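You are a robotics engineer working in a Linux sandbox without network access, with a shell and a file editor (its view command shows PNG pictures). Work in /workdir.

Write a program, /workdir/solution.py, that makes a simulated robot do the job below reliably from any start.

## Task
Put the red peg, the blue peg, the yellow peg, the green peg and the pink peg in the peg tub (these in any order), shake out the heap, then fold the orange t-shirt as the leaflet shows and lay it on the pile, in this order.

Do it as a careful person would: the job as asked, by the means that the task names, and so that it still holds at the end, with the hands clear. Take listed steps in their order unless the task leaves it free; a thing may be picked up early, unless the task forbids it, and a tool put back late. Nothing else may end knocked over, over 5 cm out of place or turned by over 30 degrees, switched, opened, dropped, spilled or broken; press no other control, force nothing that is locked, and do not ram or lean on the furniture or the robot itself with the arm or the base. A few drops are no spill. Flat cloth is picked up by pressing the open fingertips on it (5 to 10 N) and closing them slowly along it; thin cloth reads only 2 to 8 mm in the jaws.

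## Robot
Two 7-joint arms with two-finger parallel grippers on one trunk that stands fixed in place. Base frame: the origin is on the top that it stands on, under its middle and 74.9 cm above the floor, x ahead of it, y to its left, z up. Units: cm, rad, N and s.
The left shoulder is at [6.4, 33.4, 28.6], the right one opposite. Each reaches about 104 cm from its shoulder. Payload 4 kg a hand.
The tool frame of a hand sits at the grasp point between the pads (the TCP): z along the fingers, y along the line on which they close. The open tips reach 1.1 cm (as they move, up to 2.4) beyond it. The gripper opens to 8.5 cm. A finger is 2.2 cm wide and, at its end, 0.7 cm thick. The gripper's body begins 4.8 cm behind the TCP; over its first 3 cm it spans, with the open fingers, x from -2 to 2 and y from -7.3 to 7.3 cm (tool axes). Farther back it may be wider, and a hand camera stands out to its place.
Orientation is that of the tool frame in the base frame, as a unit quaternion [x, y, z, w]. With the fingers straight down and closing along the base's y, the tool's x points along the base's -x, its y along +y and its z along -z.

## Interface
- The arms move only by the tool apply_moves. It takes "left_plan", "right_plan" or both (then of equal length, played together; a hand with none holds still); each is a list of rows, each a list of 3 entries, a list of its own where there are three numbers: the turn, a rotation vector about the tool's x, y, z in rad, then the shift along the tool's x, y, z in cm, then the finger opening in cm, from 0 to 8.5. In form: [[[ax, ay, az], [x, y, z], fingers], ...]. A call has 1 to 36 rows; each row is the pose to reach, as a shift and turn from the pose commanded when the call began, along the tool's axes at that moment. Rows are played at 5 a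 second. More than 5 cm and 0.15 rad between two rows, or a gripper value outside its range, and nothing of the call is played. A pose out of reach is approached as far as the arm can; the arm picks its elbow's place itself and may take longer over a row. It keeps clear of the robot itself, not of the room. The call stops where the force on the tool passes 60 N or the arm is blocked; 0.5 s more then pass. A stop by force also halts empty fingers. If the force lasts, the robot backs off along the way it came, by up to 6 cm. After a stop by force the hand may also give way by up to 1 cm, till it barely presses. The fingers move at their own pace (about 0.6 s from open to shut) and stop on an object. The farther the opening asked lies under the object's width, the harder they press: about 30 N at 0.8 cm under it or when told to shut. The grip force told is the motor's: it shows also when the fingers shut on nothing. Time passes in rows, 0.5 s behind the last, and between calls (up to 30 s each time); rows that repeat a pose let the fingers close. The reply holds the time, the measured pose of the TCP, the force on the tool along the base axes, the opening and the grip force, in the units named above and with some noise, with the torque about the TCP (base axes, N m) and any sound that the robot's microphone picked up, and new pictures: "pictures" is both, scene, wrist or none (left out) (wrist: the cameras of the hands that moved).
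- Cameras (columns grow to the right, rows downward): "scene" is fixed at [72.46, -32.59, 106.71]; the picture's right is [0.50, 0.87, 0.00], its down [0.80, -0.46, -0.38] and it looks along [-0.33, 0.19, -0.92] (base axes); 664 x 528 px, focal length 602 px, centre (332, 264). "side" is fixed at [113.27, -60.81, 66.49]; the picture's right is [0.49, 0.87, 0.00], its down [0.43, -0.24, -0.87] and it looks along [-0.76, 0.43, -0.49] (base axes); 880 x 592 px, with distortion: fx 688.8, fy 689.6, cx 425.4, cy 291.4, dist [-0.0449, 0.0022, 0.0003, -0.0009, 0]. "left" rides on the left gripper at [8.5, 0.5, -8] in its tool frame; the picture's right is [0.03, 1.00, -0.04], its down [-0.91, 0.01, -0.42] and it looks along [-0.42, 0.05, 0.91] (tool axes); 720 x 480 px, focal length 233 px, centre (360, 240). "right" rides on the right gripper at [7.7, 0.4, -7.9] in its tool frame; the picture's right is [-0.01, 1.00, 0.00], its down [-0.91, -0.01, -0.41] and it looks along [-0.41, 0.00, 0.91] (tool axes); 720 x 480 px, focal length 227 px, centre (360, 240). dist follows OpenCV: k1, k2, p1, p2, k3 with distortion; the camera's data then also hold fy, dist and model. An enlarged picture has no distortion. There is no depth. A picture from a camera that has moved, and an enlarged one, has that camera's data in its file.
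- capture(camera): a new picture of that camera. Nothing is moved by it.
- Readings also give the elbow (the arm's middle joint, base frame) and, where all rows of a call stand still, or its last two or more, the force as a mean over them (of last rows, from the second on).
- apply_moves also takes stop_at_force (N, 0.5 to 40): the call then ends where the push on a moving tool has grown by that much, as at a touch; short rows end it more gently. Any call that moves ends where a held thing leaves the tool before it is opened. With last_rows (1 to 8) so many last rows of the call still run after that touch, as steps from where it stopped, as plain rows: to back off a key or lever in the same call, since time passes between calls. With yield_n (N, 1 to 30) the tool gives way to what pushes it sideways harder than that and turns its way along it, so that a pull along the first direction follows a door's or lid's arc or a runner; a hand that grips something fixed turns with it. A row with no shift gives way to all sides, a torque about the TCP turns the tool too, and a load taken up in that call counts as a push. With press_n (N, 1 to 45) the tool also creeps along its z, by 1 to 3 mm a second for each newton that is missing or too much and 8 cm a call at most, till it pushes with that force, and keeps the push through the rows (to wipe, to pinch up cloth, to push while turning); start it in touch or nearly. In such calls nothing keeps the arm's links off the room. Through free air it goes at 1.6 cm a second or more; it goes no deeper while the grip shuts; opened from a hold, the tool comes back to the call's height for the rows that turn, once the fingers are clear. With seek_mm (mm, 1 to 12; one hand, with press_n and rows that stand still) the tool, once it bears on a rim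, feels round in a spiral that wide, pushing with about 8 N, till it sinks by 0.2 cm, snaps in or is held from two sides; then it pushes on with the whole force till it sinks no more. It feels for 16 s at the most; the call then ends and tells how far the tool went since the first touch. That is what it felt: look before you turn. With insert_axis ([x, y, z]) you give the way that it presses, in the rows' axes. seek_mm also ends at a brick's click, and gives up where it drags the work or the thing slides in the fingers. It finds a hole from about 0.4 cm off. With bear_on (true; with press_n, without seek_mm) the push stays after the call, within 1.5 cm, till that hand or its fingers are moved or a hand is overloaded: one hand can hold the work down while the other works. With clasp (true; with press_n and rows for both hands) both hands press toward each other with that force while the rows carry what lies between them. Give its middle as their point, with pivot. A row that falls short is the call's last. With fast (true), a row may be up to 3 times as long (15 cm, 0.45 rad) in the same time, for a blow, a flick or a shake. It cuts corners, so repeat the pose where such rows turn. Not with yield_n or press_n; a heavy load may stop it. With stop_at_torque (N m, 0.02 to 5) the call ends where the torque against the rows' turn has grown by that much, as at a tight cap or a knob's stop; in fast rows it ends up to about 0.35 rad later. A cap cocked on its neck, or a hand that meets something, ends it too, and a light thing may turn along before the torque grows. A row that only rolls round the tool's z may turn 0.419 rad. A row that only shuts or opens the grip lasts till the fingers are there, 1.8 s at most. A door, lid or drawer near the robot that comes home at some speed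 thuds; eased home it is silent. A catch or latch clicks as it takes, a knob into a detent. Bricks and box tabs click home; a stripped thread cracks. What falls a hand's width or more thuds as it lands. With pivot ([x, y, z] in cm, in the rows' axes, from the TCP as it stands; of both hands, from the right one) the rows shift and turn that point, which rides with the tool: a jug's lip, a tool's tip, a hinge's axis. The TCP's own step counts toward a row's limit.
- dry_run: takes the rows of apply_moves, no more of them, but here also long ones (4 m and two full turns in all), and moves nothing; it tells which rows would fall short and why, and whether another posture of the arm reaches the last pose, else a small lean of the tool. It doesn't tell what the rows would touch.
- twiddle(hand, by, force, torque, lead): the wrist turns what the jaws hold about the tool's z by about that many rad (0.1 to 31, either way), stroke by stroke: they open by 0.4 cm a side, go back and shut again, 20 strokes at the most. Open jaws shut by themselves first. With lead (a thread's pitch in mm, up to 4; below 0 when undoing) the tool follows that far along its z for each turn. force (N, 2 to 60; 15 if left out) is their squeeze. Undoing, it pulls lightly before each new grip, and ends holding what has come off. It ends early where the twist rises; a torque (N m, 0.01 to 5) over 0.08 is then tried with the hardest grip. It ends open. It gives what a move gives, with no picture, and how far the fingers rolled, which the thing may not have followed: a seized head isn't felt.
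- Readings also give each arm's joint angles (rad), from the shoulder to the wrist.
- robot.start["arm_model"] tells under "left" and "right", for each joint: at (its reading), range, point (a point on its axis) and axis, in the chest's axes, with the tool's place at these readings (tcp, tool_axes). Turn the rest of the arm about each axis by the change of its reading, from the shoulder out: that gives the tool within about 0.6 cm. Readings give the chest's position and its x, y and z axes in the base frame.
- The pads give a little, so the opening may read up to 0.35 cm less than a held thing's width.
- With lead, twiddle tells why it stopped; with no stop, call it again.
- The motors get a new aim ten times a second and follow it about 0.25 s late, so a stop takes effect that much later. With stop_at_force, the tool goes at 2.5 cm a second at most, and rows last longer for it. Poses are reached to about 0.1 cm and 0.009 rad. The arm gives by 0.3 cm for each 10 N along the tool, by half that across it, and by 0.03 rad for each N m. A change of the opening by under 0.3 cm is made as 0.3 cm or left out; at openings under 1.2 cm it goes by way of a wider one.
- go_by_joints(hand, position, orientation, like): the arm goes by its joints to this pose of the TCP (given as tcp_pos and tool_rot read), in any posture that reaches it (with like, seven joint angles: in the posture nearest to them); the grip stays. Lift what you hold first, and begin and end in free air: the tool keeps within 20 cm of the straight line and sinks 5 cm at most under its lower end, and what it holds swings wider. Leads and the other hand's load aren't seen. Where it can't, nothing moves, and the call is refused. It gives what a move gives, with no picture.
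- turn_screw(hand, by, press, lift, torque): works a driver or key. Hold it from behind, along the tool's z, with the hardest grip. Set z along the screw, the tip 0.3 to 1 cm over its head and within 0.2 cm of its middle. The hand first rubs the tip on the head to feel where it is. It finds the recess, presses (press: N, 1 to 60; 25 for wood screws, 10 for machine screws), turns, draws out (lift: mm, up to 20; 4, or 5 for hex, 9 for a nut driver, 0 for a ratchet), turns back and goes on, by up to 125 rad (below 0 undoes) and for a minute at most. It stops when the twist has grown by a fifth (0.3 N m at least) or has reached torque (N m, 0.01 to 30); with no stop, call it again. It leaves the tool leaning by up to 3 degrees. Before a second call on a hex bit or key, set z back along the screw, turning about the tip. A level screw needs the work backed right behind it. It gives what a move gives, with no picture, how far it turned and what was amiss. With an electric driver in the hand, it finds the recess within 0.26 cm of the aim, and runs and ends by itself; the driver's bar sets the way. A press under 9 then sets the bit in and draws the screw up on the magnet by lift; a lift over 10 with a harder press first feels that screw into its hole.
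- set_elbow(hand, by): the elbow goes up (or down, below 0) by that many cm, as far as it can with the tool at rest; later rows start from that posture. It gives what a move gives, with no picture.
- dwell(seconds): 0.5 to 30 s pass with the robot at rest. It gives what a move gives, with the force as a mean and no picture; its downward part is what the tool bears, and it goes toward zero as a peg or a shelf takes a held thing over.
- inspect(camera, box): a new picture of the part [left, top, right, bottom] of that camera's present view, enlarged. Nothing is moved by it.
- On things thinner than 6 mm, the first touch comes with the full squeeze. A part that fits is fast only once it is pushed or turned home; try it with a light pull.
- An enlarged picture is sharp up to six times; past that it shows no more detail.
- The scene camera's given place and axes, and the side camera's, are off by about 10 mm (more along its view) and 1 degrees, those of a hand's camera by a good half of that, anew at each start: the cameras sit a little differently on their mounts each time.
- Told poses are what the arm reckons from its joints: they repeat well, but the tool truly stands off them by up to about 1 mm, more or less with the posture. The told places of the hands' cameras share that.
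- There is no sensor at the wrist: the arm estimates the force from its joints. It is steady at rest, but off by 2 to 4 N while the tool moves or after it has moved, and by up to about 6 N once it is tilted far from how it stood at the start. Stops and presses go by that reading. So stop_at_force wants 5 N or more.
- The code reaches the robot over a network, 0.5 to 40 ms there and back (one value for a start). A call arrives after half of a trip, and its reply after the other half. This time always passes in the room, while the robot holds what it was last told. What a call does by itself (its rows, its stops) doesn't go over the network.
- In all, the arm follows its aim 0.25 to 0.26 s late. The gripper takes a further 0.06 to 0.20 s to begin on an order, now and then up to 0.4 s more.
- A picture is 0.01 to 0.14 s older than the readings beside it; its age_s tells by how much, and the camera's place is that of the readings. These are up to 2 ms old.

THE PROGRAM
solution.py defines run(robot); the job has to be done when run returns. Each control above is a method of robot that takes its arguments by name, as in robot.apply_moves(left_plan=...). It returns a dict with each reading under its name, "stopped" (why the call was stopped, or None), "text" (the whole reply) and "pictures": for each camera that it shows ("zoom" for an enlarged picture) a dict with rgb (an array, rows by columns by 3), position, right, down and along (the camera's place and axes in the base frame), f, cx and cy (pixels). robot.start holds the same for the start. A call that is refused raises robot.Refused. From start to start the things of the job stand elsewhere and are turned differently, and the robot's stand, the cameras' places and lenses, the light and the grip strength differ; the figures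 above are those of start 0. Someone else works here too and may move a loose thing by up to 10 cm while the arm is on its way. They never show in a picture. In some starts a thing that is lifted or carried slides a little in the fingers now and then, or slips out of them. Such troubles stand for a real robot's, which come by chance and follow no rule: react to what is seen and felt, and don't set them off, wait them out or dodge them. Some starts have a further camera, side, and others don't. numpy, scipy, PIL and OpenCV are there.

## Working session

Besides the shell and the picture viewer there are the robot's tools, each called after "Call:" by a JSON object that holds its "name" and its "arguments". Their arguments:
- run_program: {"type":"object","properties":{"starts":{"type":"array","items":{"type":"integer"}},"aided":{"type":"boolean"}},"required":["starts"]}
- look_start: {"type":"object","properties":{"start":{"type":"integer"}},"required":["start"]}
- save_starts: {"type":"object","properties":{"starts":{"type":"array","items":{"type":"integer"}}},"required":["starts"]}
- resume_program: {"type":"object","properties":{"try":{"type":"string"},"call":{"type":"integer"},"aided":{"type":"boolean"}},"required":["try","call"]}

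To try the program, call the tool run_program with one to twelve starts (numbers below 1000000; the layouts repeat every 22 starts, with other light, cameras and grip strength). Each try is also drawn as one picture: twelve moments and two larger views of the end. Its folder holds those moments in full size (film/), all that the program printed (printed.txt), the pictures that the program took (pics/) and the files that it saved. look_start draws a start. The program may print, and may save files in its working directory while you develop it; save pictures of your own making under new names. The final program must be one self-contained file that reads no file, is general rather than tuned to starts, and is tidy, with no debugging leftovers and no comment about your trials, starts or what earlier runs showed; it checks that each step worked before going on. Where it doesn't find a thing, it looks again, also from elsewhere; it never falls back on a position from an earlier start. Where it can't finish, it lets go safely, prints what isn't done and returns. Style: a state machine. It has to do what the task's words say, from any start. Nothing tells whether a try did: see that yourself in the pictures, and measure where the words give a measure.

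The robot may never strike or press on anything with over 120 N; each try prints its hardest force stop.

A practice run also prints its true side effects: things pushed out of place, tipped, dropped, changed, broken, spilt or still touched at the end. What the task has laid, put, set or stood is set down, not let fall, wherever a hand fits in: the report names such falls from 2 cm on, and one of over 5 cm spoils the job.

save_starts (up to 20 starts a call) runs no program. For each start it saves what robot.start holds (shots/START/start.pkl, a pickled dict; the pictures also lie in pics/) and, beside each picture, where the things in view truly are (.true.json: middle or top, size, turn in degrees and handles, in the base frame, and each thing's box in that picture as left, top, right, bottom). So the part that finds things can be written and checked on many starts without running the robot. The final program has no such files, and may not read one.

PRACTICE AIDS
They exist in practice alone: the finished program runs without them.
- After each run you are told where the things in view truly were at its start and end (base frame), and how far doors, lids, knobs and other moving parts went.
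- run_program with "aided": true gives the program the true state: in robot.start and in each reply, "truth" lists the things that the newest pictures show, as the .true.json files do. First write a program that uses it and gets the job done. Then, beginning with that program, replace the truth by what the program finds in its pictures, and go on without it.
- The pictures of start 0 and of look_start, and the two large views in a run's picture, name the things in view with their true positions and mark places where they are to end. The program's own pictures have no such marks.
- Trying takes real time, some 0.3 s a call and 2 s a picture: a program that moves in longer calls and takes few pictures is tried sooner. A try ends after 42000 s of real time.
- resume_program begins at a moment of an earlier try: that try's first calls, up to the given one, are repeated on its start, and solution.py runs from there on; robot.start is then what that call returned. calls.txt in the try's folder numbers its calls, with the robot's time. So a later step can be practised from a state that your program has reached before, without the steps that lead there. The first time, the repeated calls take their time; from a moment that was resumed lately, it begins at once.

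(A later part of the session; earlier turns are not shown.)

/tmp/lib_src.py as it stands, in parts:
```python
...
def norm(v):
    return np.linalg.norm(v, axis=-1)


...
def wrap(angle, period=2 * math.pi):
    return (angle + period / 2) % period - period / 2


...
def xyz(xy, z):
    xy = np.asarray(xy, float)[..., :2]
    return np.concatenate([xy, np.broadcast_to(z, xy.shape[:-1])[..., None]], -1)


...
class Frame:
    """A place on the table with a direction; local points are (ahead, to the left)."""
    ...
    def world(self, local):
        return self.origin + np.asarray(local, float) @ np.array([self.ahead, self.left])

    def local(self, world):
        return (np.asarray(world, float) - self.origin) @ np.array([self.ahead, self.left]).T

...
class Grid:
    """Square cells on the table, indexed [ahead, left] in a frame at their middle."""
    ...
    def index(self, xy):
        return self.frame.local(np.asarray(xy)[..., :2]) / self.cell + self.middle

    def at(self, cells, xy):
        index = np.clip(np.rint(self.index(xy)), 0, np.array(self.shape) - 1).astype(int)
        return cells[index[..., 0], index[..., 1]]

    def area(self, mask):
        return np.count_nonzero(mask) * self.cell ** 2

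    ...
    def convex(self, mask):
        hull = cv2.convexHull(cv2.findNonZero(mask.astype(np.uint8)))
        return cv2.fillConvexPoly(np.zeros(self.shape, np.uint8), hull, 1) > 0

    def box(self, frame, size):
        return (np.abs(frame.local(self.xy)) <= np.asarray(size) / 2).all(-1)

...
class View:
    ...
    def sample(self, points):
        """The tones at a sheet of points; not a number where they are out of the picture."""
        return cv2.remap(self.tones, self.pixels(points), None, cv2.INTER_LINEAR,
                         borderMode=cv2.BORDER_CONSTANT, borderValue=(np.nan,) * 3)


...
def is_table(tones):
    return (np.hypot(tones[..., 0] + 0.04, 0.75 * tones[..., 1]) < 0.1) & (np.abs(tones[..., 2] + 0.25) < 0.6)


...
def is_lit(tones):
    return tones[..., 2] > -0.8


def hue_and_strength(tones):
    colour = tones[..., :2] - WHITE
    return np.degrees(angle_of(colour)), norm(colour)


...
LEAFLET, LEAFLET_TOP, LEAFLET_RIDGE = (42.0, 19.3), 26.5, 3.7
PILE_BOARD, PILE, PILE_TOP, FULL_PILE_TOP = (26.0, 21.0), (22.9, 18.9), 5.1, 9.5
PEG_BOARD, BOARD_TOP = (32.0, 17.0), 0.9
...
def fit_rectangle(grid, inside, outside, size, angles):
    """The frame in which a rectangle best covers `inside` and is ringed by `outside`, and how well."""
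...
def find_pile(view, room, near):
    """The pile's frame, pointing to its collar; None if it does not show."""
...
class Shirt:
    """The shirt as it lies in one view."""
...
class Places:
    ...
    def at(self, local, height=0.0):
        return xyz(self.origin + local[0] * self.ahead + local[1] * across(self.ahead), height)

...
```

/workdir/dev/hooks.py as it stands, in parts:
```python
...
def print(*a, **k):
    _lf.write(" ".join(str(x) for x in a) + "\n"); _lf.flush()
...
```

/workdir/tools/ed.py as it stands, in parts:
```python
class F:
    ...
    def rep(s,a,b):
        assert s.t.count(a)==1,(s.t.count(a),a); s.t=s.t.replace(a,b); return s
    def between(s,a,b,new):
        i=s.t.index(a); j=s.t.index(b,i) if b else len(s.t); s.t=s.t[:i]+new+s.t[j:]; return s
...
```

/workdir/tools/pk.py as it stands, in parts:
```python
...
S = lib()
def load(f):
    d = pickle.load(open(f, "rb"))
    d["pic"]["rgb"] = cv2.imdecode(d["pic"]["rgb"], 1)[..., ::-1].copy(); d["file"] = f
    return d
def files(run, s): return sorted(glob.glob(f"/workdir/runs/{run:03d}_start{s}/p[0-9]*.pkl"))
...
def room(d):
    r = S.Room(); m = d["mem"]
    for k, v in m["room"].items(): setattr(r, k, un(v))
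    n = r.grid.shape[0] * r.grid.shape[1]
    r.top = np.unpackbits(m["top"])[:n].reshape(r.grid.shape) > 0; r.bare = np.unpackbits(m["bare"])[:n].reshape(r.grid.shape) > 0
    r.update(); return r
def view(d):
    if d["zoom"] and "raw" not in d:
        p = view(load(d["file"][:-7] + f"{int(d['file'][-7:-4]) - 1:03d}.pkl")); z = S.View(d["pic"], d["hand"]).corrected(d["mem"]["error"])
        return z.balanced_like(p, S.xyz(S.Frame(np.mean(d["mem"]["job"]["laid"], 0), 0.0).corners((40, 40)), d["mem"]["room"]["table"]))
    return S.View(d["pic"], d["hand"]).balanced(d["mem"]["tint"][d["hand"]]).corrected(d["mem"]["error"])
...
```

```bash
cd /workdir && cat dev/src/60_spread.py; cat tools/ed.py; cat tools/boardcheck.py; grep -n 'PILE_BOARD\|room\.pile\b' dev/src/*.py | grep -v '^dev/src/70\|^dev/src/25\|^dev/src/35' | cut -c1-170
```

```text
    # ---- shaking out and spreading

    def study_pile(self):
        """See just where the pile stands and which way its collars point."""
        room = self.room
        self.fallback = self.study_pile
        if not self.again("study pile", 3):
            return self.survey
        doubts = self.visits["study pile"] - 1
        self.views.append(self.look(room.pile.corners((34, 30)), 32.0 + 8 * doubts, doubts > 0))
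        self.eyes.calibrate(self.views)
        aimed, found = room.pile, find_pile(self.views[-1], room, room.pile)
        room.pile = found or aimed
        room.update()
        return self.make_room if found and norm(found.origin - aimed.origin) < 7 else self.study_pile

    def make_room(self):
        """Slide the peg board aside if the shirt can't well be folded where it stands."""
        room, board = self.room, self.board
        self.fallback = self.make_room
        if board.home:
            self.see_board()
        self.layout = Layout(room, self.pile)
        if self.layout.cost > CRAMPED and self.again("make room", 2):
            least, best = self.layout.cost - 5, None
            with room.as_if(**board.things(None)):
                wanted = [bench.world(RIM[::4]) for _, bench in Layout(room, self.pile).benches.values()]
            stands, sliding = board.stands([room.heap + 9 * along(a) for a in range(6)])
            sliding += 5 * np.abs(stands.angle - room.board.angle) + 0.2 * over(8.0, stands.gap(PEG_BOARD, wanted)) ** 2
            for _, stand in stands.few(sliding, 3):
                with room.as_if(**board.things(stand)):
                    cost = Layout(room, self.pile).cost + board.plan(stand)[0]
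                if cost < least:
                    least, best = cost, stand
            if best:
                board.slide(best)
                return self.make_room
        self.laid = Frame(room.heap, 0.0).corners((34, 34))
        self.fallback = self.shake_out
        return self.shake_out

    def see_board(self):
        self.room.tub = find_tub(self.see_tray(self.board, find_board), self.room) or self.room.tub
        self.room.update()

    def see_shirt(self, height=0.5):
        """Look at where the shirt was left, and from elsewhere if it is not all in view."""
        room, points = self.room, self.laid
        for attempt in range(4):
            view = self.look(points, 46.0, attempt > 1)
            shirt = Shirt(view, room, Grid(Frame(points.mean(0), 0.0), (110, 110), 0.5), height)
            if not shirt.found:
                points = Frame(self.layout.middle + 20 * along(2.1 * attempt), 0.0).corners((50, 50))
                continue
            frame, size = shirt.grid.rectangle(shirt.mask)
            rim = shirt.grid.depth(shirt.mask)
            self.laid = points = cv2.convexHull((shirt.outline + 3 * unit(shirt.outline - shirt.centre)).astype(np.float32))[::2, 0]
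            around = shirt.tones[(rim < -0.9) & (rim > -2), 2]
            if 4 * np.isnan(around).mean() + np.mean(around < -1.3) < 0.03 or attempt > 1:
                for picture in (self.eyes.enlarge(view, xyz(frame.corners(size + 4), room.table)), view):
                    self.shirt = Shirt(picture, room, Grid(Frame(frame.origin, 0.0), (72, 72), 0.125), height)
                    if self.shirt.found and self.shirt.area > 0.92 * shirt.area:
                        return self.shirt
        raise Trouble("the t-shirt is not to be seen")

    def trail(self, spot, shakes):
        """Lift the shirt by one spot, shake it and draw it out on the table; returns where the spot ends."""
        arms, cloth, table = self.arms, self.cloth, self.room.table
        spot, outline = cloth.level_spot(spot), np.array([(-2, 4), (48, 8), (48, -8), (-2, -4)])
        places = Places.roomy(self.room, outline)
        cost = places.crowding(self.room, outline)
        cost += np.minimum(pair_strain(places.at((0, 0)), places.at((46, 0))), pair_strain(places.at((46, 0)), places.at((0, 0))))
        cost += 0.05 * norm(places.at((23, 0))[:, :2] - self.layout.middle)
        (_, lane), hand = min(((places.best(cost + arms.cost({h: [cloth.over_spot(spot, 0.0)]}) + strain(h, places.at((0, 0)))
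                                            + strain(h, places.at((40, 0), 52))), h) for h in HANDS), key=lambda c: c[0][0])
        top = xyz(lane.world((28, 0)), table + 57)
        lift = [Way(xyz(spot.at, table + 16)), Way((xyz(self.shirt.centre, table + 30) + top) / 2), Way(top)]
        lay = [Way(xyz(lane.world((ahead, 0)), table + height)) for ahead, height in LAY_BY_ONE_END]
        lay[-1].at[2] += self.room.surface(lane.origin) - table
        cloth.pinch({hand: spot}, {hand: lift}, 16.0)
        arms.go({hand: lift}, {hand: lay}, pace=BRISK)
        if shakes:
            cloth.shake([hand], -0.4 * along(azimuth(hand, top)), 10.0, shakes)
        arms.go({hand: lay})
        cloth.check_held([hand])
        self.laid = lane.world([(-4, 8), (52, 12), (52, -12), (-4, -8)])
        cloth.let_go([hand], 5.5)
        return lane.origin

    def shake_out(self):
        """Hanging from any spot, the shirt's lowest point is an end of it; from that end, the opposite one."""
        if not self.again("shake out", 11):
            return self.give_up
        shirt, self.widest, self.visits["lay_by_hem"] = self.see_shirt(), 0.0, 0
        frame, follows = shirt.match()
        angles = frame.angle + np.radians((-135, 135) if follows[RIM_HEM].sum() > 15 else range(0, 360, 30))
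        rim = [shirt.spot(shirt.outermost(along(a)), 2.0) for a in angles]
        held = self.trail(min(rim, key=lambda spot: min(strain(h, xyz(spot.at, 0.0)) for h in HANDS)
                              + 0.5 * over(10.0, self.room.grid.at(self.room.clear, spot.at))
                              - 0.1 * norm(spot.at - shirt.centre)), 3)
        shirt = self.see_shirt()
        held = self.trail(shirt.spot(shirt.farthest(held)), 1)
        shirt = self.see_shirt()
        tail = shirt.farthest(held)
        self.relay([self.cloth.level_spot(shirt.spot(end)) for end in (tail, shirt.farthest(tail))], DIAGONAL + 1,
                   LAY_BY_DIAGONAL, np.array([(-2, 25), (26, 10), (26, -10), (-2, -25)]),
                   lambda places: 0.5 * places.one_hand((20, 0)))
        return self.judge

    def judge(self):
        """See how the shirt lies, and what brings it nearer to lying flat and face down where it can be folded."""
        self.fallback = self.judge
        shirt = self.see_shirt()
        frame, follows = shirt.match()
        self.frame, here = frame, Places(frame.origin, frame.angle)
        hem, top = follows[RIM_HEM].sum(), follows[RIM[:, 0] > 24].sum()
        hem_off = norm(frame.local(shirt.corners(frame, deg(135))) - [HEM, HEM * MIRROR]).max()
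        collar_off = norm(shirt.collar(frame) - [NECK, NECK * MIRROR]).max()
        body, yoke = shirt.covers(frame, (2, 31), (-13, 14)), shirt.covers(frame, (31, 38), (-13, 14))
        slack = 0.25 * over(self.visits.get("lay", 0), 4)
        sleeves_lie = shirt.sleeves(frame) > 2.0 - slack
        hem_lies, top_lies = hem_off < 2.7 + slack and hem > 15, collar_off < 2.4 + slack and yoke > 0.96
        self.measures = dict(hem=hem, top=top, hem_off=hem_off, collar_off=collar_off, body=body, yoke=yoke, area=shirt.area, sun=shirt.grid.area(shirt.sun), fold=self.layout.folding(here)[0], move=self.layout.moving_on(here)[0])  # DEV
        if hem_lies and top_lies and sleeves_lie and body > 0.97 and shirt.area > 1235 and not shirt.face_up:
            if self.layout.folding(here, BODY)[0] < self.layout.moving_on(here)[0] + 8 or not self.again("move the shirt", 2):
                return self.fold_sides
        if not self.again("lay", 20):
            return self.give_up
        if hem_lies and top < 10 and self.visits["lay_by_hem"]:
            return self.shake_out
        if shirt.area > self.widest + 60:
            self.widest, self.visits["lay_by_hem"], self.visits["lay_by_shoulders"] = shirt.area, 0, 0
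        for possible, state in ((hem_lies, self.lay_by_hem), (top > 25 - 10 * hem_lies and yoke > 0.85, self.lay_by_shoulders),
                                (hem > 8 and follows.sum() > 24, self.lay_by_hem)):
            if possible and self.again(state.__name__, 1 if hem_lies and top_lies and not sleeves_lie else 2):
                self.visits["lay_by_hem" if state == self.lay_by_shoulders else "lay_by_shoulders"] = 0
                return state
        return self.shake_out

    def corner_spot(self, corner, edge, body):
        """A pinch at a corner, from which an edge runs one way and the body another."""
        return self.cloth.level_spot(Spot(corner + 1.6 * edge + 1.1 * body, body, 3.6), corner + 9 * (edge + body))

    def lay_by_hem(self):
        shirt, frame = self.shirt, self.frame
        spots = [self.corner_spot(corner, -side * frame.left, frame.ahead)
                 if norm(frame.local(corner) - HEM * (1, side)) < 3 else self.cloth.level_spot(shirt.spot(corner))
                 for side, corner in zip((1, -1), shirt.corners(frame, deg(135)))]
        self.relay(spots, 31.0, LAY_BY_HEM, OUTLINE, self.layout.spreading, shirt.face_up)
        return self.judge

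    def lay_by_shoulders(self):
        shirt, frame = self.shirt, self.frame
        spots = [self.corner_spot(shirt.nearest(frame.world(SHOULDER_TIP * (1, side))), -side * frame.left, -frame.ahead)
                 for side in (1, -1)]
        self.relay(spots, 31.0, LAY_BY_SHOULDERS, OUTLINE, self.layout.spreading, shirt.face_up)
        return self.judge

    def relay(self, spots, widest, path, outline, wish, flip=None):
        """Lift the shirt by two spots, draw them taut, shake it and lay it down again.

        It is laid where its outline has room and `wish` costs least, turned over or not if `flip` tells.
        """
        arms, cloth, table, centre = self.arms, self.cloth, self.room.table, self.shirt.centre
        places = Places.roomy(self.room, outline)
        cost = places.crowding(self.room, outline) + wish(places)
        (first, highest), (last, _) = path[0], path[-1]
        half, choices = widest / 2 - 2, []
        low = list(itertools.product(np.linspace(last, 0.75 * last + 0.25 * first, 5), (half + 1, -half - 1)))
        free = np.minimum(self.room.clear, self.room.inland + 1)
        cost += 0.4 * np.max([over(3.5, self.room.grid.at(free, places.at(point))) for point in low], 0) ** 2
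        for pair in (spots, spots[::-1]):
            grasp = dict(zip(HANDS, pair))
            picking = arms.cost({hand: [cloth.over_spot(spot, 0.0)] for hand, spot in grasp.items()})
            picking += pair_strain(xyz(pair[0].at, 0.0), xyz(pair[1].at, 0.0))
            lying = np.sign((first - last) * across(centre - pair[1].at) @ (pair[0].at - pair[1].at))
            for side in (1, -1) if flip is None else (-lying if flip else lying,):
                laying = sum(places.two_hands((ahead, half), side, height) for ahead, height in (path[0], path[-1]))
                for least, frame in places.few(cost + laying, 4):
                    ends = {hand: [Way(xyz(frame.world((ahead, SIDE[hand] * side * half)), table + height))
                                   for ahead, height in (path[0], path[-1])] for hand in HANDS}
                    choices.append((least + picking + arms.cost(ends), frame, side, grasp))
        _, frame, side, grasp = min(choices, key=lambda choice: choice[0])
        left, right = grasp["left"].bite, grasp["right"].bite
        middle, angle, span = (left + right) / 2, float(angle_of(left - right)), float(norm(left - right))
        final = frame.angle + side * math.pi / 2
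        top = xyz(frame.world((0.6 * first + 0.4 * last, 0)), table + highest + 5)
        lift = cloth.abreast((xyz(middle, table), angle, span), (xyz(0.6 * middle + 0.4 * centre, table + 15), angle, span),
                             (xyz((centre + top[:2]) / 2, table + highest - 6), angle, span), (top, final, span))
        cloth.pinch(grasp, lift)
        self.laid = frame.world(outline)
        arms.go(lift, pace=(7.0, 0.2))
        cloth.check_held(HANDS)
        span = cloth.stretch(widest)
        cloth.shake(HANDS, -0.7 * np.sign(frame.ahead[0] + 1e-6) * frame.ahead, 4.5, 2)
        floor, forward = self.room.surface(frame.world(low[:2])).max(), np.sign(last - first) * frame.ahead
        floors = [max(floor, self.room.highest(frame.world(low), 2.5))] * (len(path) - 1) + [floor]
        lay = cloth.abreast(cloth.line(), *[(xyz(frame.world((ahead, 0)), max(table + height, floor + 0.8)), final, span)
                                            for (ahead, height), floor in zip(path, floors)])
        for path in lay.values():
            path.append(Way(path[-1].at + xyz(cloth.free_stroke(path[-1].at, forward, 5.0 * bool(flip)), 0.0)))
        cloth.lay(lay, 4.0)

class F:
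    def __init__(s,n): import glob; s.p=glob.glob(f'/workdir/dev/src/{n}_*.py')[0] if n[0].isdigit() else '/workdir/'+n; s.t=open(s.p).read()
    def rep(s,a,b):
        assert s.t.count(a)==1,(s.t.count(a),a); s.t=s.t.replace(a,b); return s
    def between(s,a,b,new):
        i=s.t.index(a); j=s.t.index(b,i) if b else len(s.t); s.t=s.t[:i]+new+s.t[j:]; return s
    def __enter__(s): return s
    def __exit__(s,e,*a):
        if e is None: open(s.p,'w').write(s.t)
"""find_board against the truth: boardcheck.py RUN"""
from pk import *
import math
for d0 in sorted(glob.glob(f"/workdir/runs/{int(sys.argv[1]):03d}_start*")):
    s=int(d0.split('start')[1]); out=[]; n=0
    for f in files(int(sys.argv[1]),s):
        d=pickle.load(open(f,'rb'))
        if d['state'] not in ('choose_peg','see_board'): continue
        n+=d['state']=='choose_peg'
        if d['state']=='choose_peg' and n not in (1,6): continue
        d=load(f); r=room(d); t=d['truth']['peg board']; b=S.find_board(view(d),r,r.board)
        out.append(d['state'][0]+(f"{(b.origin-t['centre'][:2]).round(1)} {math.degrees(S.wrap(b.angle-math.radians(t['yaw']+90),math.pi)):.0f}" if b else 'None'))
    print(s,' | '.join(out))
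dev/src/50_job.py:22:        self.pile = Tray(self.arms, "pile", "pile", PILE_BOARD, PILE, PILE_TOP)
dev/src/60_spread.py:10:        self.views.append(self.look(room.pile.corners((34, 30)), 32.0 + 8 * doubts, doubts > 0))
dev/src/60_spread.py:12:        aimed, found = room.pile, find_pile(self.views[-1], room, room.pile)
dev/src/60_spread.py:13:        room.pile = found or aimed
```

```bash
cd /workdir && cat dev/src/22_eyes.py dev/src/30_shirt.py
```

```text
class Eyes:
    """The hand cameras, with what their own pictures tell of how they sit on their brackets."""

    def __init__(self, arms):
        self.arms = arms
        self.tint = dict.fromkeys(HANDS, np.zeros(3))
        self.glare = dict.fromkeys(HANDS, 0.0)
        self.error = np.zeros((2, 6))
        self.last_used = None

    def take(self, hand):
        self.last_used = hand
        picture = self.arms.call("capture", camera=hand)["pictures"][hand]
        return View(picture, hand).balanced(self.tint[hand]).corrected(self.error)

    def enlarge(self, view, points):
        """A sharper picture of the part of a view that shows the four points."""
        pixels, size = view.pixels(points), view.rgb.shape[1::-1]
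        low, high = np.clip(pixels.min(0) - 8, 0, size), np.clip(pixels.max(0) + 8, 0, size)
        reply = self.arms.call("inspect", camera=view.hand, box=[int(v) for v in (*low, *high)])
        return View(reply["pictures"]["zoom"], view.hand).corrected(self.error).balanced_like(view, points)

    def balance(self, views):
        """Find the table's colour for each camera: the greenest of those that cover much of the space before the robot."""
        space, edges = xyz(np.stack(np.mgrid[0:100, -45:50], -1), 0.0), np.arange(-0.6, 0.3, 0.01)
        for hand in HANDS:
            own = [view for view in views if view.hand == hand]
            tones = np.concatenate([view.sample(space).reshape(-1, 3) + view.tint for view in own])
            tones = tones[(tones[:, 2] > 4.1) & (tones[:, 2] < math.log(256))]
            counts = ndimage.gaussian_filter(np.histogram2d(tones[:, 0], tones[:, 1], [edges, edges])[0], 1.5)
            peaks = np.argwhere((counts == ndimage.maximum_filter(counts, 7)) & (counts >= 0.3 * counts.max()))
            self.tint[hand] = np.array([*edges[peaks[0]] + 0.005, 5.2])
            brightness = np.median([view.balanced(self.tint[hand]).tint[2] for view in own])
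            self.glare[hand] = over(brightness, math.log(215))

    def calibrate(self, views):
        """Shift and turn each camera on its bracket till the rays to marks seen in two views meet."""
        marks = [view.marks() for view in views]
        pairs = [(i, j, *marks[i][0][best.queryIdx], *marks[j][0][best.trainIdx])
                 for i, j in itertools.combinations(range(len(views)), 2) if min(len(marks[i][0]), len(marks[j][0])) > 2
                 for best, second in cv2.BFMatcher().knnMatch(marks[i][1], marks[j][1], k=2)
                 if best.distance < 0.8 * second.distance]

        def misses(error, pairs):
            for view in views:
                view.corrected(error.reshape(2, 6))
            places, axes = np.array([v.position for v in views]), np.array([v.axes for v in views])
            i, j = pairs[:, :2].astype(int).T
            a, b = np.einsum("ni,nij->nj", pairs[:, 2:5], axes[i]), np.einsum("ni,nij->nj", pairs[:, 5:], axes[j])
            base, normal = places[j] - places[i], np.cross(a, b)
            depths = np.stack([(np.cross(base, ray) * normal).sum(1) for ray in (b, a)], 1) / (norm(normal)[:, None] ** 2 + 1e-9)
            sound = (depths.min(1) > 18) & (depths.max(1) < 250) & (norm(normal) > 0.1)
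            return views[0].focal * (base * unit(normal)).sum(1) / (norm(depths) + 1e-9), sound

        def residuals(error, scale):
            miss = misses(error, pairs)[0]
            return np.r_[np.sign(miss) * np.sqrt(np.log1p((miss / scale) ** 2)), error / 0.6]

        pairs = np.reshape(pairs, (-1, 8))
        miss, sound = misses(self.error, pairs)
        pairs = pairs[sound & (np.abs(miss) < 12)]
        for scale in (3.0, 1.0, 0.4) if len(pairs) > 60 else ():
            self.error = least_squares(residuals, self.error.ravel(), args=(scale,)).x.reshape(2, 6)
        for view in views:
            view.corrected(self.error)


# ---------------------------------------------------------------- the shirt

# The flat shirt in its own frame: from the middle of the hem toward the collar, and to the left.
HEM, ARMPIT, LOWER_CUFF, CUFF, SHOULDER_TIP, NECK = (
    np.array(p) for p in ((0, 15.6), (25.3, 15.6), (24.2, 18.3), (33.3, 23.0), (37.8, 15.4), (41.8, 5.4)))
MIRROR = np.array([1.0, -1.0])
HALF_OUTLINE = np.array([HEM, ARMPIT, LOWER_CUFF, CUFF, SHOULDER_TIP, (39.8, 9.0), NECK, (40.3, 2.0)])
OUTLINE = np.concatenate([HALF_OUTLINE, HALF_OUTLINE[::-1] * MIRROR])
BODY = np.array([HEM, SHOULDER_TIP, SHOULDER_TIP * MIRROR, HEM * MIRROR])
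DIAGONAL = 51.0


def walk(polygon, step):
    """Points at even steps round a polygon, and the way inward from each."""
    closed = np.r_[polygon, polygon[:1]]
    gone = np.r_[0, np.cumsum(norm(np.diff(closed, axis=0)))]
    points = np.stack([np.interp(np.arange(0, gone[-1], step), gone, c) for c in closed.T], -1)
    forward = unit(np.roll(points, -1, 0) - np.roll(points, 1, 0))
    return points, across(forward) * np.sign((across(points) * forward).sum())


RIM, RIM_INWARD = walk(OUTLINE, 1.0)
RIM_HEM = RIM[:, 0] < 0.1
RIM_STITCHED = RIM_HEM | (np.abs(RIM[:, 1]) > LOWER_CUFF[1]) & (RIM[:, 0] < CUFF[0])


@dataclass
class Spot:
    """A place to pinch the cloth, and the way into the cloth from there."""
    at: np.ndarray
    inward: np.ndarray
    opening: float = 4.2
    slack: float = deg(90)
    thickness: float = 0.0      # how high the pressed cloth holds the fingers
    scoop: float = 0.0          # how far the hand leans for the outer finger to get under a thick edge
    least: float = 0.0          # how thick the pinch has to be to hold all layers

    @property
    def bite(self):
        """Where the fingers meet."""
        return self.at + 0.3 * self.opening * self.inward


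class Shirt:
    """The shirt as it lies in one view."""

    def __init__(self, view, room, grid, height=0.5):
        self.grid = grid
        self.tones = view.sample(xyz(grid.xy, room.table + height))
        allowed = room.grid.at((room.heights <= FULL_PILE_TOP) & (room.inland > -0.5), grid.xy)
        if room.leaflet:
            allowed &= ~grid.box(room.leaflet, np.subtract(LEAFLET, 3))
        eye, above = view.position[:2], view.position[2] - room.table
        maybe_floor = room.grid.at(room.inland < 0.5, eye + (grid.xy - eye) * above / (above - height))
        orange = grid.opened(orange_cells(grid, redness(self.tones) * allowed * (1 - 0.21 * maybe_floor)), 0.3)
        parts = grid.blobs(grid.closed(orange, 0.5), 60)
        self.found = bool(parts)
        if self.found:
            redder, bluer, lighter = cv2.split(self.tones - np.nanmedian(self.tones[parts[0]], 0))
            yellow = (redder < -0.15) & (bluer < -0.12) & (lighter > 0.2) & (self.tones[..., 1] < -0.18)
            self.sun = yellow & allowed & grid.closed(parts[0], 4.0)
            self.mask = ndimage.binary_fill_holes(grid.blobs(grid.closed(parts[0] | self.sun, 0.5), 60)[0])
            self.points, self.face_up = grid.xy[self.mask], grid.area(self.sun) > 3
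            self.centre, self.area = self.points.mean(0), grid.area(self.mask)
            edge = cv2.findContours(self.mask.astype(np.uint8), cv2.RETR_EXTERNAL, cv2.CHAIN_APPROX_NONE)[0][0]
            self.outline = grid.place(edge[:, 0, ::-1])

    def stitching(self, points, inward):
        """How clearly a line of stitches runs beside the outline at each of its points, from 0 to 1."""
        depths, beside = np.arange(0.5, 2.5, 0.1), np.arange(-1.5, 1.6, 0.25)
        patch = points[:, None, None] + depths[:, None, None] * inward[:, None, None] + beside[:, None] * across(inward)[:, None, None]
        light = ndimage.uniform_filter1d(np.nan_to_num(self.grid.at(self.tones[..., 2], patch)).mean(2), 3, 0, mode="wrap")
        groove = np.minimum(light[:, :-8], light[:, 8:]) - light[:, 4:-4]
        return np.clip((groove.max(1) - 0.025) / 0.035, 0, 1) * (np.ptp(light, axis=1) < 0.22)

    def match(self):
        """The frame in which the flat shirt's rim follows the most of this outline, and how well at each point."""
        points, inward = walk(ndimage.gaussian_filter1d(self.outline, 3, 0, mode="wrap"), 1.0)
        stitched, grid = self.stitching(points, inward), Grid(Frame(self.centre, 0.0), (90, 90), 0.5)
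        nearest = cKDTree(points).query(grid.xy)[1]
        angle = (angle_of(inward[::3])[:, None] - angle_of(RIM_INWARD)).ravel()

        def turned(local):
            return local[..., :1] * along(angle)[:, None] + local[..., 1:] * across(along(angle))[:, None]

        origin = np.repeat(points[::3], len(RIM), 0) - turned(np.tile(RIM, (len(points[::3]), 1))[:, None])[:, 0]
        for spread, count in ((1.5, 300), (1.2, 100), (1.0, 30), (0.9, 10), (0.9, 1)):
            arm = turned(RIM)
            near = grid.at(nearest, origin[:, None] + arm)
            gap = points[near] - origin[:, None] - arm
            follows = np.exp(-0.5 * (norm(gap) / spread) ** 2) * over((inward[near] * turned(RIM_INWARD)).sum(-1)) ** 4
            astray = norm(origin + 21 * along(angle) - self.centre)
            score = (follows * np.where(RIM_STITCHED, 0.5 + 1.5 * stitched[near], 1 - 0.6 * stitched[near])).sum(1) - astray
            best = np.argsort(-score)[:count]
            normal, weight = inward[near[best]], follows[best]
            slopes = np.dstack([normal, (across(arm[best]) * normal).sum(-1)])
            step = np.linalg.solve(np.einsum("hn,hni,hnj->hij", weight, slopes, slopes) + np.eye(3),
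                                   np.einsum("hn,hni->hi", weight * (gap[best] * normal).sum(-1), slopes)[..., None])[..., 0]
            origin, angle = origin[best] + step[:, :2], angle[best] + step[:, 2]
        return Frame(origin[0], float(angle[0])), weight[0]

    def spot(self, point, inset=1.6):
        """A pinch a little way in from a point of the outline."""
        inward = unit(self.points[norm(self.points - point) < 5].mean(0) - point)
        return Spot(point + inset * inward, inward)

    def farthest(self, point):
        return self.outline[np.argmax(norm(self.outline - point))]

    def nearest(self, point):
        return self.outline[np.argmin(norm(self.outline - point))]

    def collar(self, frame):
        """The two tips of the collar, in the shirt's frame."""
        local = frame.local(self.outline)
        return np.array([local[np.argmax(local[:, 0] - 0.05 * (local[:, 1] - side * NECK[1]) ** 2)] for side in (1, -1)])

    def neckline(self, frame):
        """The same for the folded shirt, where they are the ends of the widest hollow ahead."""
        hull = cv2.convexHull(frame.local(self.outline).astype(np.float32))[:, 0].astype(float)
        widest = np.argmax(hull[:, 1] - np.roll(hull[:, 1], 1))
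        return hull[[widest, widest - 1]]

    def sleeves(self, frame):
        """How far the shorter sleeve stands out from the body."""
        local = frame.local(self.outline)
        left = local[local[:, 0] > LOWER_CUFF[0], 1]
        return min(left.max(initial=0.0), -left.min(initial=0.0)) - ARMPIT[1]

    def covers(self, frame, ahead, left):
        """The share of a stretch of a frame that lies under the cloth."""
        return self.grid.at(self.mask, frame.world(list(itertools.product(range(*ahead), range(*left))))).mean()

    def outermost(self, direction):
        return self.outline[np.argmax(self.outline @ direction)]

    def corners(self, frame, angle):
        """The outermost points at that angle to the left and to the right of a frame's direction."""
        return np.array([self.outermost(along(frame.angle + side * angle)) for side in (1, -1)])

    def edge(self, start, direction):
        """Where the cloth ends on the way from a point within it."""
        ray = start + np.arange(0, 40, 0.1)[:, None] * direction
        return ray[np.argmin(self.grid.at(self.mask, ray))]

    def rear_corner(self, frame, side):
        """The point of the edge behind a frame that lies a finger's width in from its left (1) or right (-1) end."""
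        rear = frame.local(self.edge(frame.origin, -frame.ahead))[0]
        half = side * frame.local(self.edge(frame.world((rear + 3.5, 0)), side * frame.left))[1]
        return self.edge(frame.world((rear + 3.5, side * np.clip(half - 1.7, 5.8, 7.6))), -frame.ahead)

    def rectangle(self, angle):
        """The rectangle that follows the straight parts of the outline, pointing about that way, and its size."""
        frame = Frame(self.centre, angle + wrap(self.grid.rectangle(self.mask)[0].angle - angle, math.pi / 2))
        for _ in range(2):
            spans = np.linspace(-0.33, 0.33, 9)[:, None] * np.ptp(frame.local(self.outline), axis=0)
            left, right = (frame.local([self.edge(frame.world((v, 0)), s * frame.left) for v in spans[:, 0]]) for s in (1, -1))
            top, bottom = (frame.local([self.edge(frame.world((0, u)), s * frame.ahead) for u in spans[:, 1]]) for s in (1, -1))
            high, low = np.array([top[:, 0].max(), left[:, 1].mean()]), np.array([bottom[:, 0].mean(), right[:, 1].mean()])
            frame = Frame(frame.world((high + low) / 2), frame.angle + np.polyfit(*(left + right).T, 1)[0])
        return frame, high - low

    def sticks_out(self, frame, size):
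        """How far the cloth stands out beyond a rectangle."""
        return (np.abs(frame.local(self.outline)) - size / 2).max()


class Places:
    """Many frames on the table, so that the costs of all can be worked out at once."""

    def __init__(self, origin, angle):
        self.origin, self.angle = np.reshape(origin, (-1, 2)), np.ravel(angle)
        self.ahead = along(self.angle)

    @classmethod
    def roomy(cls, room, outline):
        """The frames within reach in which cloth of this outline has the most room."""
        xy = room.grid.xy[::2, ::2][((room.clear > 0) & (room.inland > 0))[::2, ::2]]
        xy = xy[(xy[:, 0] > 0) & (norm(xy) < 96)]
        every = cls(np.repeat(xy, 36, 0), np.tile(np.radians(np.arange(0, 360, 10)), len(xy)))
        cost = every.crowding(room, outline) + sum(every.one_hand(point) for point in outline[::len(outline) // 4])
        best = np.argsort(cost)[:4000]
        return cls(every.origin[best], every.angle[best])

    def at(self, local, height=0.0):
        return xyz(self.origin + local[0] * self.ahead + local[1] * across(self.ahead), height)

    def crowding(self, room, outline, borne=None):
        """The cost of too little room for an outline, of which the table has to bear all but the cuffs, or just its middle."""
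        borne = np.array(borne or (np.inf, 19.0 if outline is OUTLINE else np.inf))
        things = 0.2 * over(3.0, room.clear) ** 2 + 2.0 * over(1.5, room.clear) + 0.03 * over(7.0, room.clear) + 0.4 * room.floor
        edge = 0.2 * over(2.5, room.inland) ** 2 + 0.03 * over(7.0, room.inland)
        rim = walk(outline, 5.0)[0]
        return sum(room.grid.at(things, self.at(p)) + room.grid.at(edge, self.at(np.clip(p, -borne, borne)))
                   for p in [*rim, *(rim[::3] + rim.mean(0)) / 2, rim.mean(0)])

    def gap(self, size, points):
        """How far a rectangle in each frame stays from all of these points."""
        offsets = np.reshape(points, (-1, 1, 2)) - self.origin
        local = np.stack([(offsets * axis).sum(-1) for axis in (self.ahead, across(self.ahead))], -1)
        return norm(over(np.abs(local), np.divide(size, 2))).min(0, initial=99.0)

    def one_hand(self, *points):
        return np.min([sum(strain(hand, self.at(p)) for p in points) for hand in HANDS], 0)

    def two_hands(self, local, side, height=0.0):
        """The strain with the left hand at a local point, mirrored if `side` is -1, and the right one opposite."""
        return pair_strain(self.at((local[0], side * local[1]), height), self.at((local[0], -side * local[1]), height))

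    def frame(self, k):
        return Frame(self.origin[k], float(self.angle[k]))

    def best(self, cost):
        return float(np.min(cost)), self.frame(np.argmin(cost))

    def few(self, cost, count):
        """The best frames that differ from each other, with their costs."""
        cost = np.array(cost, float)
        for _ in range(count):
            least, frame = self.best(cost)
            yield least, frame
            cost[norm(self.origin - frame.origin) / 7 + np.abs(wrap(self.angle - frame.angle)) / deg(28) < 1] += 1000
```

```bash
cd /workdir && python3 - <<'E'
import sys; sys.path.insert(0,'tools')
from ed import F
with F('25') as f:
    f.rep('''def find_tub(view, room):''','''def find_pile_board(view, room, top):
    """The frame of the board under a pile of that height, by what shows of it round the pile."""
    frame, eye = room.pile, view.position
    corners = np.concatenate([xyz(frame.corners(PILE), room.table + z) for z in (BOARD_TOP, top)]) - eye
    shadow = eye + corners * (room.table + 0.6 - eye[2]) / corners[:, 2:]
    for size, turns in (((42, 37), np.arange(-40, 41, 4)), ((32, 27), np.arange(-3, 3.1, 0.5))):
        grid = Grid(frame, size, 0.2)
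        tones = view.sample(xyz(grid.xy, room.table + 0.6))
        hidden = grid.hull(shadow) | ~is_lit(tones) | (hue_and_strength(tones)[1] > 0.5)
        board = np.where(is_table(tones), 0.0, 1 - 0.5 * hidden) + 0.05 * grid.box(room.pile, PILE_BOARD)
        frame = fit_rectangle(grid, board, 0 * board, PILE_BOARD, frame.angle + np.radians(turns))[0]
    return frame


def find_tub(view, room):''')
with F('20') as f:
    f.rep('''    def convex(self, mask):
        hull = cv2.convexHull(cv2.findNonZero(mask.astype(np.uint8)))
''','''    def hull(self, points):
        """The cells that lie between these points."""
        hull = cv2.convexHull(np.rint(self.index(points)[:, ::-1]).astype(np.int32))
''')
with F('25') as f: f.rep("grid.convex(blob)","grid.hull(grid.xy[blob])")
E
grep -n 'convex(' dev/src/*.py tools/*.py | head
cat > tools/seat.py <<'E'
import sys; sys.path.insert(0,'/workdir/tools')
from pk import *
import math
E=[]
for run in sys.argv[1:]:
  for d0 in sorted(glob.glob(f"/workdir/runs/{int(run):03d}_start*")):
    s=int(d0.split('start')[1]); out=[]
    for f in files(int(run),s):
        d=pickle.load(open(f,'rb'))
        if d['state'] not in ('see_pile',): continue
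        d=load(f); r=room(d); t=d['truth']['pile board']; v=view(d); cover=d['mem']['job'].get('cover')
        if t['call']!=int(f[-7:-4]): continue
        if cover is None: p=S.find_pile(v,r,r.pile); top=5.1
        else:
            sh=S.Shirt(v,r,S.Grid(r.pile,(60,60),0.25),6.3); p=sh.found and S.Frame(S.Frame(sh.centre,r.pile.angle).world(-cover),r.pile.angle); top=8.5
        if not p or S.norm(p.origin-r.pile.origin)>6: continue
        r.pile=p; b=S.find_pile_board(v,r,top)
        e=lambda b:np.r_[p.local(b.origin)-p.local(t['centre'][:2]),math.degrees(S.wrap(b.angle-math.radians(t['yaw']+90),math.pi))]
        E.append(np.r_[cover is not None,e(b),e(p)])
        if (np.abs(e(b))>(0.8,0.8,3)).any() or (np.abs(e(p))>(1.5,1.5,6)).any(): print(run,s,f[-7:-4],'covered' if cover is not None else '',e(b).round(1),'pile',e(p).round(1))
E=np.array(E)
for c in (0,1): print(c,(E[:,0]==c).sum(),'mean',E[E[:,0]==c,1:].mean(0).round(2),'sd',E[E[:,0]==c,1:].std(0).round(2))
E
python3 tools/seat.py 43 37 36
```

```text
43 118 211 covered [-0.5  2.8  6. ] pile [-0.4  0.6  2. ]
43 118 220 covered [-1.6  0.3  1.1] pile [-0.5  0.5 -0.4]
43 123 222  [-0.1  0.1  1. ] pile [  2.    1.4 -11. ]
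43 123 231  [-0.1  0.   1. ] pile [  2.2   1.1 -11. ]
43 123 248 covered [-0.2  0.2  0. ] pile [  2.1   1.3 -12. ]
43 123 262 covered [-0.3  0.2  0.4] pile [ 5.6 -2.2  6.9]
43 123 266 covered [-0.4  0.1  0.4] pile [ 5.4 -2.5  6.9]
43 123 270 covered [-0.3  0.2  0.4] pile [ 5.5 -2.4  6.9]
43 123 274 covered [-0.3  0.1  0.4] pile [ 5.5 -2.5  6.9]
43 124 219  [-11.1  -0.2   1. ] pile [0.1 0.6 1. ]
43 124 239 covered [-11.3   0.9   1. ] pile [-0.1  0.6  1. ]
43 129 203  [-11.3   0.5   3. ] pile [-0.1  0.6  3. ]
43 129 231  [-11.2   0.6   5. ] pile [-0.   0.4  5. ]
43 129 356  [-11.2   0.3   1. ] pile [-0.   0.6  1. ]
43 129 397 covered [-11.3   0.4   1. ] pile [-0.1  0.6  1. ]
37 102 288  [-0.3 -4.   6. ] pile [-0.3  0.7  0. ]
37 102 298  [-11.4  -5.2   0. ] pile [-0.2  0.6  0. ]
37 102 317 covered [-11.4  -8.6   1. ] pile [-0.2  0.5  1. ]
37 102 326 covered [-0.9 -5.4 -2.2] pile [-0.3  0.4  0.3]
37 103 215  [0.5 0.2 0. ] pile [-3.  -0.9 12. ]
37 103 229  [ 0.3  0.2 -0.5] pile [-2.6 -1.1 10. ]
37 103 243  [0.4 0.2 0. ] pile [-2.4 -1.1 10. ]
37 103 257  [0.4 0.1 1. ] pile [-2.2 -0.9  9. ]
37 103 271  [ 0.4  0.1 -1. ] pile [-2.1 -0.8  7. ]
37 103 280  [ 0.1 -0.1  0. ] pile [-2.7 -0.4  4. ]
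37 103 310  [ 0.3 -0.1 -1. ] pile [-2.4 -0.6  5. ]
37 103 320  [0.4 0.2 0. ] pile [-2.1 -0.7  6. ]
37 103 334  [0.4 0.3 0.5] pile [-2.1 -3.5 -2. ]
37 103 343  [0.3 0.2 0.5] pile [-2.  -3.6 -2. ]
37 103 452  [0.2 0.4 0. ] pile [-2.  -3.4 -4. ]
37 103 461  [0.4 0.4 0. ] pile [-1.7 -3.4 -4. ]
37 103 469  [0.4 0.2 0. ] pile [-2.1 -3.5 -3. ]
37 103 478  [0.2 0.2 0. ] pile [-1.9 -3.5 -3. ]
37 103 487  [0.4 0.2 0. ] pile [-1.9 -3.6 -2. ]
37 111 211  [-11.4   0.4   3. ] pile [-0.2  0.6  3. ]
37 111 220  [-11.2   0.4   4. ] pile [0.  0.3 4. ]
37 111 248  [-11.4  -0.1   3. ] pile [-0.2  0.5  3. ]
37 111 257  [-11.4   0.3   2. ] pile [-0.2  0.5  2. ]
37 111 364  [-11.5   0.1   1. ] pile [-0.3  0.7  1. ]
37 111 374  [-11.1   0.4   2. ] pile [0.1 0.4 2. ]
37 111 406  [-11.1   0.4   3. ] pile [0.1 0.3 3. ]
37 111 415  [-11.5   0.    3. ] pile [-0.3  0.3  3. ]
37 96 292 covered [-0.4  1.5  8.5] pile [-0.3  0.8  2. ]
37 98 480 covered [-2.6  3.7 11.5] pile [-0.2  0.6  2. ]
37 98 490 covered [-1.5  2.3 11.7] pile [-0.1  0.5  1.2]
36 89 208  [-11.   1.  -1.] pile [-0.1  0.5  3. ]
36 89 237  [-11.2   0.3   3. ] pile [-0.   0.4  3. ]
36 89 358  [-11.3   0.5   4. ] pile [-0.1  0.4  4. ]
36 89 368  [-11.1   0.3   3. ] pile [0.1 0.4 3. ]
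36 89 380  [-11.2   0.4   3. ] pile [0.  0.4 3. ]
36 89 392  [-11.2   0.4   3. ] pile [0.  0.4 3. ]
36 89 412  [-11.2   0.3   3. ] pile [-0.   0.3  3. ]
0 112 mean [-1.86  0.06  0.36 -0.36  0.16  2.27] sd [4.38 0.67 1.37 0.81 1.02 2.89]
1 49 mean [-0.88  0.15  1.    0.26  0.22  1.43] sd [2.72 1.67 2.75 1.6  0.82 2.89]
```

```bash
cd /workdir && python3 - <<'E'
import sys; sys.path.insert(0,'tools')
from ed import F
with F('25') as f:
    f.rep('''        hidden = grid.hull(shadow) | ~is_lit(tones) | (hue_and_strength(tones)[1] > 0.5)
        board = np.where(is_table(tones), 0.0, 1 - 0.5 * hidden) + 0.05 * grid.box(room.pile, PILE_BOARD)
''','''        wood = is_lit(tones) & (hue_and_strength(tones)[1] < 0.5) & (room.grid.at(room.inland, grid.xy) > 2)
        wood &= ~(grid.hull(shadow) | grid.box(room.leaflet, np.add(LEAFLET, 14)) | grid.box(room.board, PEG_BOARD))
        board = np.where(is_table(tones), 0.0, 0.75 + 0.25 * wood) + 0.05 * grid.box(room.pile, PILE_BOARD)
''')
E
python3 tools/seat.py 43 37 36 | grep -v '^37 103'
```

```text
43 118 220 covered [-1.7  0.2  0.6] pile [-0.5  0.5 -0.4]
43 123 222  [-0.1  0.   1. ] pile [  2.    1.4 -11. ]
43 123 231  [-0.1  0.1  0. ] pile [  2.2   1.1 -11. ]
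43 123 248 covered [-0.1  0.1  0. ] pile [  2.1   1.3 -12. ]
43 123 262 covered [-0.3  0.1  0.4] pile [ 5.6 -2.2  6.9]
43 123 266 covered [-0.3  0.1 -0.1] pile [ 5.4 -2.5  6.9]
43 123 270 covered [-0.3  0.1  0.4] pile [ 5.5 -2.4  6.9]
43 123 274 covered [-0.2  0.  -0.1] pile [ 5.5 -2.5  6.9]
37 102 317 covered [-1.9 -5.  24. ] pile [-0.2  0.5  1. ]
37 98 490 covered [-1.9  0.6  3.2] pile [-0.1  0.5  1.2]
0 112 mean [ 0.11  0.06 -0.18 -0.36  0.16  2.27] sd [0.23 0.16 0.53 0.81 1.02 2.89]
1 49 mean [-0.2   0.1   0.81  0.26  0.22  1.43] sd [0.46 0.76 3.48 1.6  0.82 2.89]
```

```bash
cd /workdir && python3 - <<'E'
import sys; sys.path.insert(0,'tools')
from ed import F
with F('25') as f:
    f.between('def find_pile_board(','def find_tub(','''def find_pile_board(view, room, near, top):
    """The frame of the board under a pile of that height. It is the given one, unless the table shows there."""
    frame, eye = near, view.position
    corners = np.concatenate([xyz(room.pile.corners(PILE), room.table + z) for z in (BOARD_TOP, top)]) - eye
    hidden = eye + corners * (room.table + 0.6 - eye[2]) / corners[:, 2:]
    for size, turns in (((42, 37), np.arange(-40, 41, 4)), ((32, 27), np.arange(-3, 3.1, 0.5))):
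        grid = Grid(frame, size, 0.2)
        tones = view.sample(xyz(grid.xy, room.table + 0.6))
        if grid.area(is_table(tones) & grid.box(frame, np.subtract(PILE_BOARD, 0.4))) < 6:
            break
        wood = is_lit(tones) & (hue_and_strength(tones)[1] < 0.5) & (room.grid.at(room.inland, grid.xy) > 2)
        wood &= ~(grid.hull(hidden) | grid.box(room.leaflet, np.add(LEAFLET, 14)) | grid.box(room.board, PEG_BOARD))
        board = np.where(is_table(tones), 0.0, 0.75 + 0.25 * wood) + 0.05 * grid.box(near, PILE_BOARD)
        frame = fit_rectangle(grid, board, 0 * board, PILE_BOARD, frame.angle + np.radians(turns))[0]
    return frame


''')
with F('tools/seat.py') as f: f.rep("S.find_pile_board(v,r,top)","S.find_pile_board(v,r,S.Frame(p.world(seat.origin),p.angle+seat.angle),top); seat=S.Frame(p.local(b.origin),S.wrap(b.angle-p.angle,math.pi))").rep("out=[]","seat=S.Frame(np.zeros(2),0.0)")
E
python3 tools/seat.py 43 37 36 35 34 | grep -v '^37 103\|^43 123'
```

```text
43 112 231  [-0.1  0.5  3. ] pile [-0.1  0.5  3. ]
43 114 213  [ 0.4  0.1 -3. ] pile [-0.1  0.6  1. ]
43 116 205  [-0.1  0.3  3. ] pile [-0.1  0.3  3. ]
43 118 220 covered [-1.6  0.1 -0.4] pile [-0.5  0.5 -0.4]
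43 120 269  [0.2 0.2 3. ] pile [-0.2  0.6  3. ]
43 121 193  [-0.2  0.5  3. ] pile [-0.2  0.5  3. ]
43 121 230 covered [-0.4  0.5  3. ] pile [-0.4  0.5  3. ]
43 129 194  [0.  0.4 4. ] pile [0.  0.4 4. ]
43 129 356  [ 0.2  0.3 -3. ] pile [-0.   0.6  1. ]
43 129 397 covered [ 0.1  0.3 -3. ] pile [-0.1  0.6  1. ]
43 129 406 covered [ 0.   0.3 -5.4] pile [-0.2  0.6 -1.4]
37 102 317 covered [-0.3 -0.8  1. ] pile [-0.2  0.5  1. ]
37 102 326 covered [-0.4 -0.9  0.3] pile [-0.3  0.4  0.3]
37 109 213 covered [-0.1  0.1  4. ] pile [-0.1  0.1  4. ]
37 109 223 covered [0.  0.1 3.3] pile [0.  0.1 3.3]
37 111 220  [0.  0.3 4. ] pile [0.  0.3 4. ]
37 111 248  [-0.2  0.5  3. ] pile [-0.2  0.5  3. ]
37 111 406  [ 0.1 -0.4  3. ] pile [0.1 0.3 3. ]
37 88 200  [-0.   0.4  4. ] pile [-0.   0.4  4. ]
37 96 200  [-0.1  0.4  4. ] pile [-0.1  0.4  4. ]
37 96 302 covered [-0.2  0.9 -1.7] pile [-0.2  0.9 -1.7]
36 73 209  [0.1 0.5 3. ] pile [0.1 0.5 3. ]
36 73 246 covered [-0.   0.4 -4.9] pile [-0.3  0.6 -0.9]
36 74 346  [ 0.   0.2 -3. ] pile [-0.1  0.5  1. ]
36 77 314  [0.2 0.3 4. ] pile [0.2 0.3 4. ]
36 77 326  [0.1 0.4 3. ] pile [0.1 0.4 3. ]
36 77 335  [0.1 0.4 4. ] pile [0.1 0.4 4. ]
36 77 497  [0.1 0.4 3. ] pile [0.1 0.4 3. ]
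36 78 224 covered [-0.3 -0.1 -3.6] pile [-0.4  0.5  0.4]
36 84 205  [-0.2  0.8  1. ] pile [-0.2  0.8  1. ]
36 89 358  [-0.1  0.4  4. ] pile [-0.1  0.4  4. ]
35 66 250 covered [-0.2 -0.4 -4.7] pile [-0.6  0.1 -0.7]
35 69 266  [-0.   0.2  3. ] pile [-0.   0.2  3. ]
35 87 450 covered [1.  0.1 0.3] pile [0.9 0.7 0.3]
34 44 275  [0.  0.3 4. ] pile [0.  0.3 4. ]
34 47 363  [-0.4  0.4 -3. ] pile [-0.4  0.8  1. ]
34 50 231  [-0.1  0.3 -3. ] pile [-0.2  0.8  1. ]
34 50 259 covered [-0.2  0.2 -4. ] pile [-0.3  0.6  0. ]
34 50 271 covered [-0.2 -0.2 -4.2] pile [-0.3  0.3 -0.2]
34 57 206  [0.  0.4 4. ] pile [0.  0.4 4. ]
34 57 221  [-0.   0.5  3. ] pile [-0.   0.5  3. ]
34 57 236  [-0.4  0.4  4. ] pile [-0.4  0.4  4. ]
34 57 265  [-0.2  0.4  3. ] pile [-0.2  0.4  3. ]
34 57 280  [-0.3  0.5  3. ] pile [-0.3  0.5  3. ]
34 58 237 covered [-1.2  0.7  3.7] pile [-1.2  0.7  3.7]
34 59 230 covered [ 0.2 -0.4 -4.5] pile [-0.   0.1 -0.5]
0 190 mean [-0.02  0.25  0.98 -0.26  0.3   2.35] sd [0.22 0.28 1.97 0.64 0.81 2.3 ]
1 86 mean [-0.13  0.16 -0.04  0.05  0.34  1.44] sd [0.35 0.32 2.21 1.26 0.65 2.35]
```

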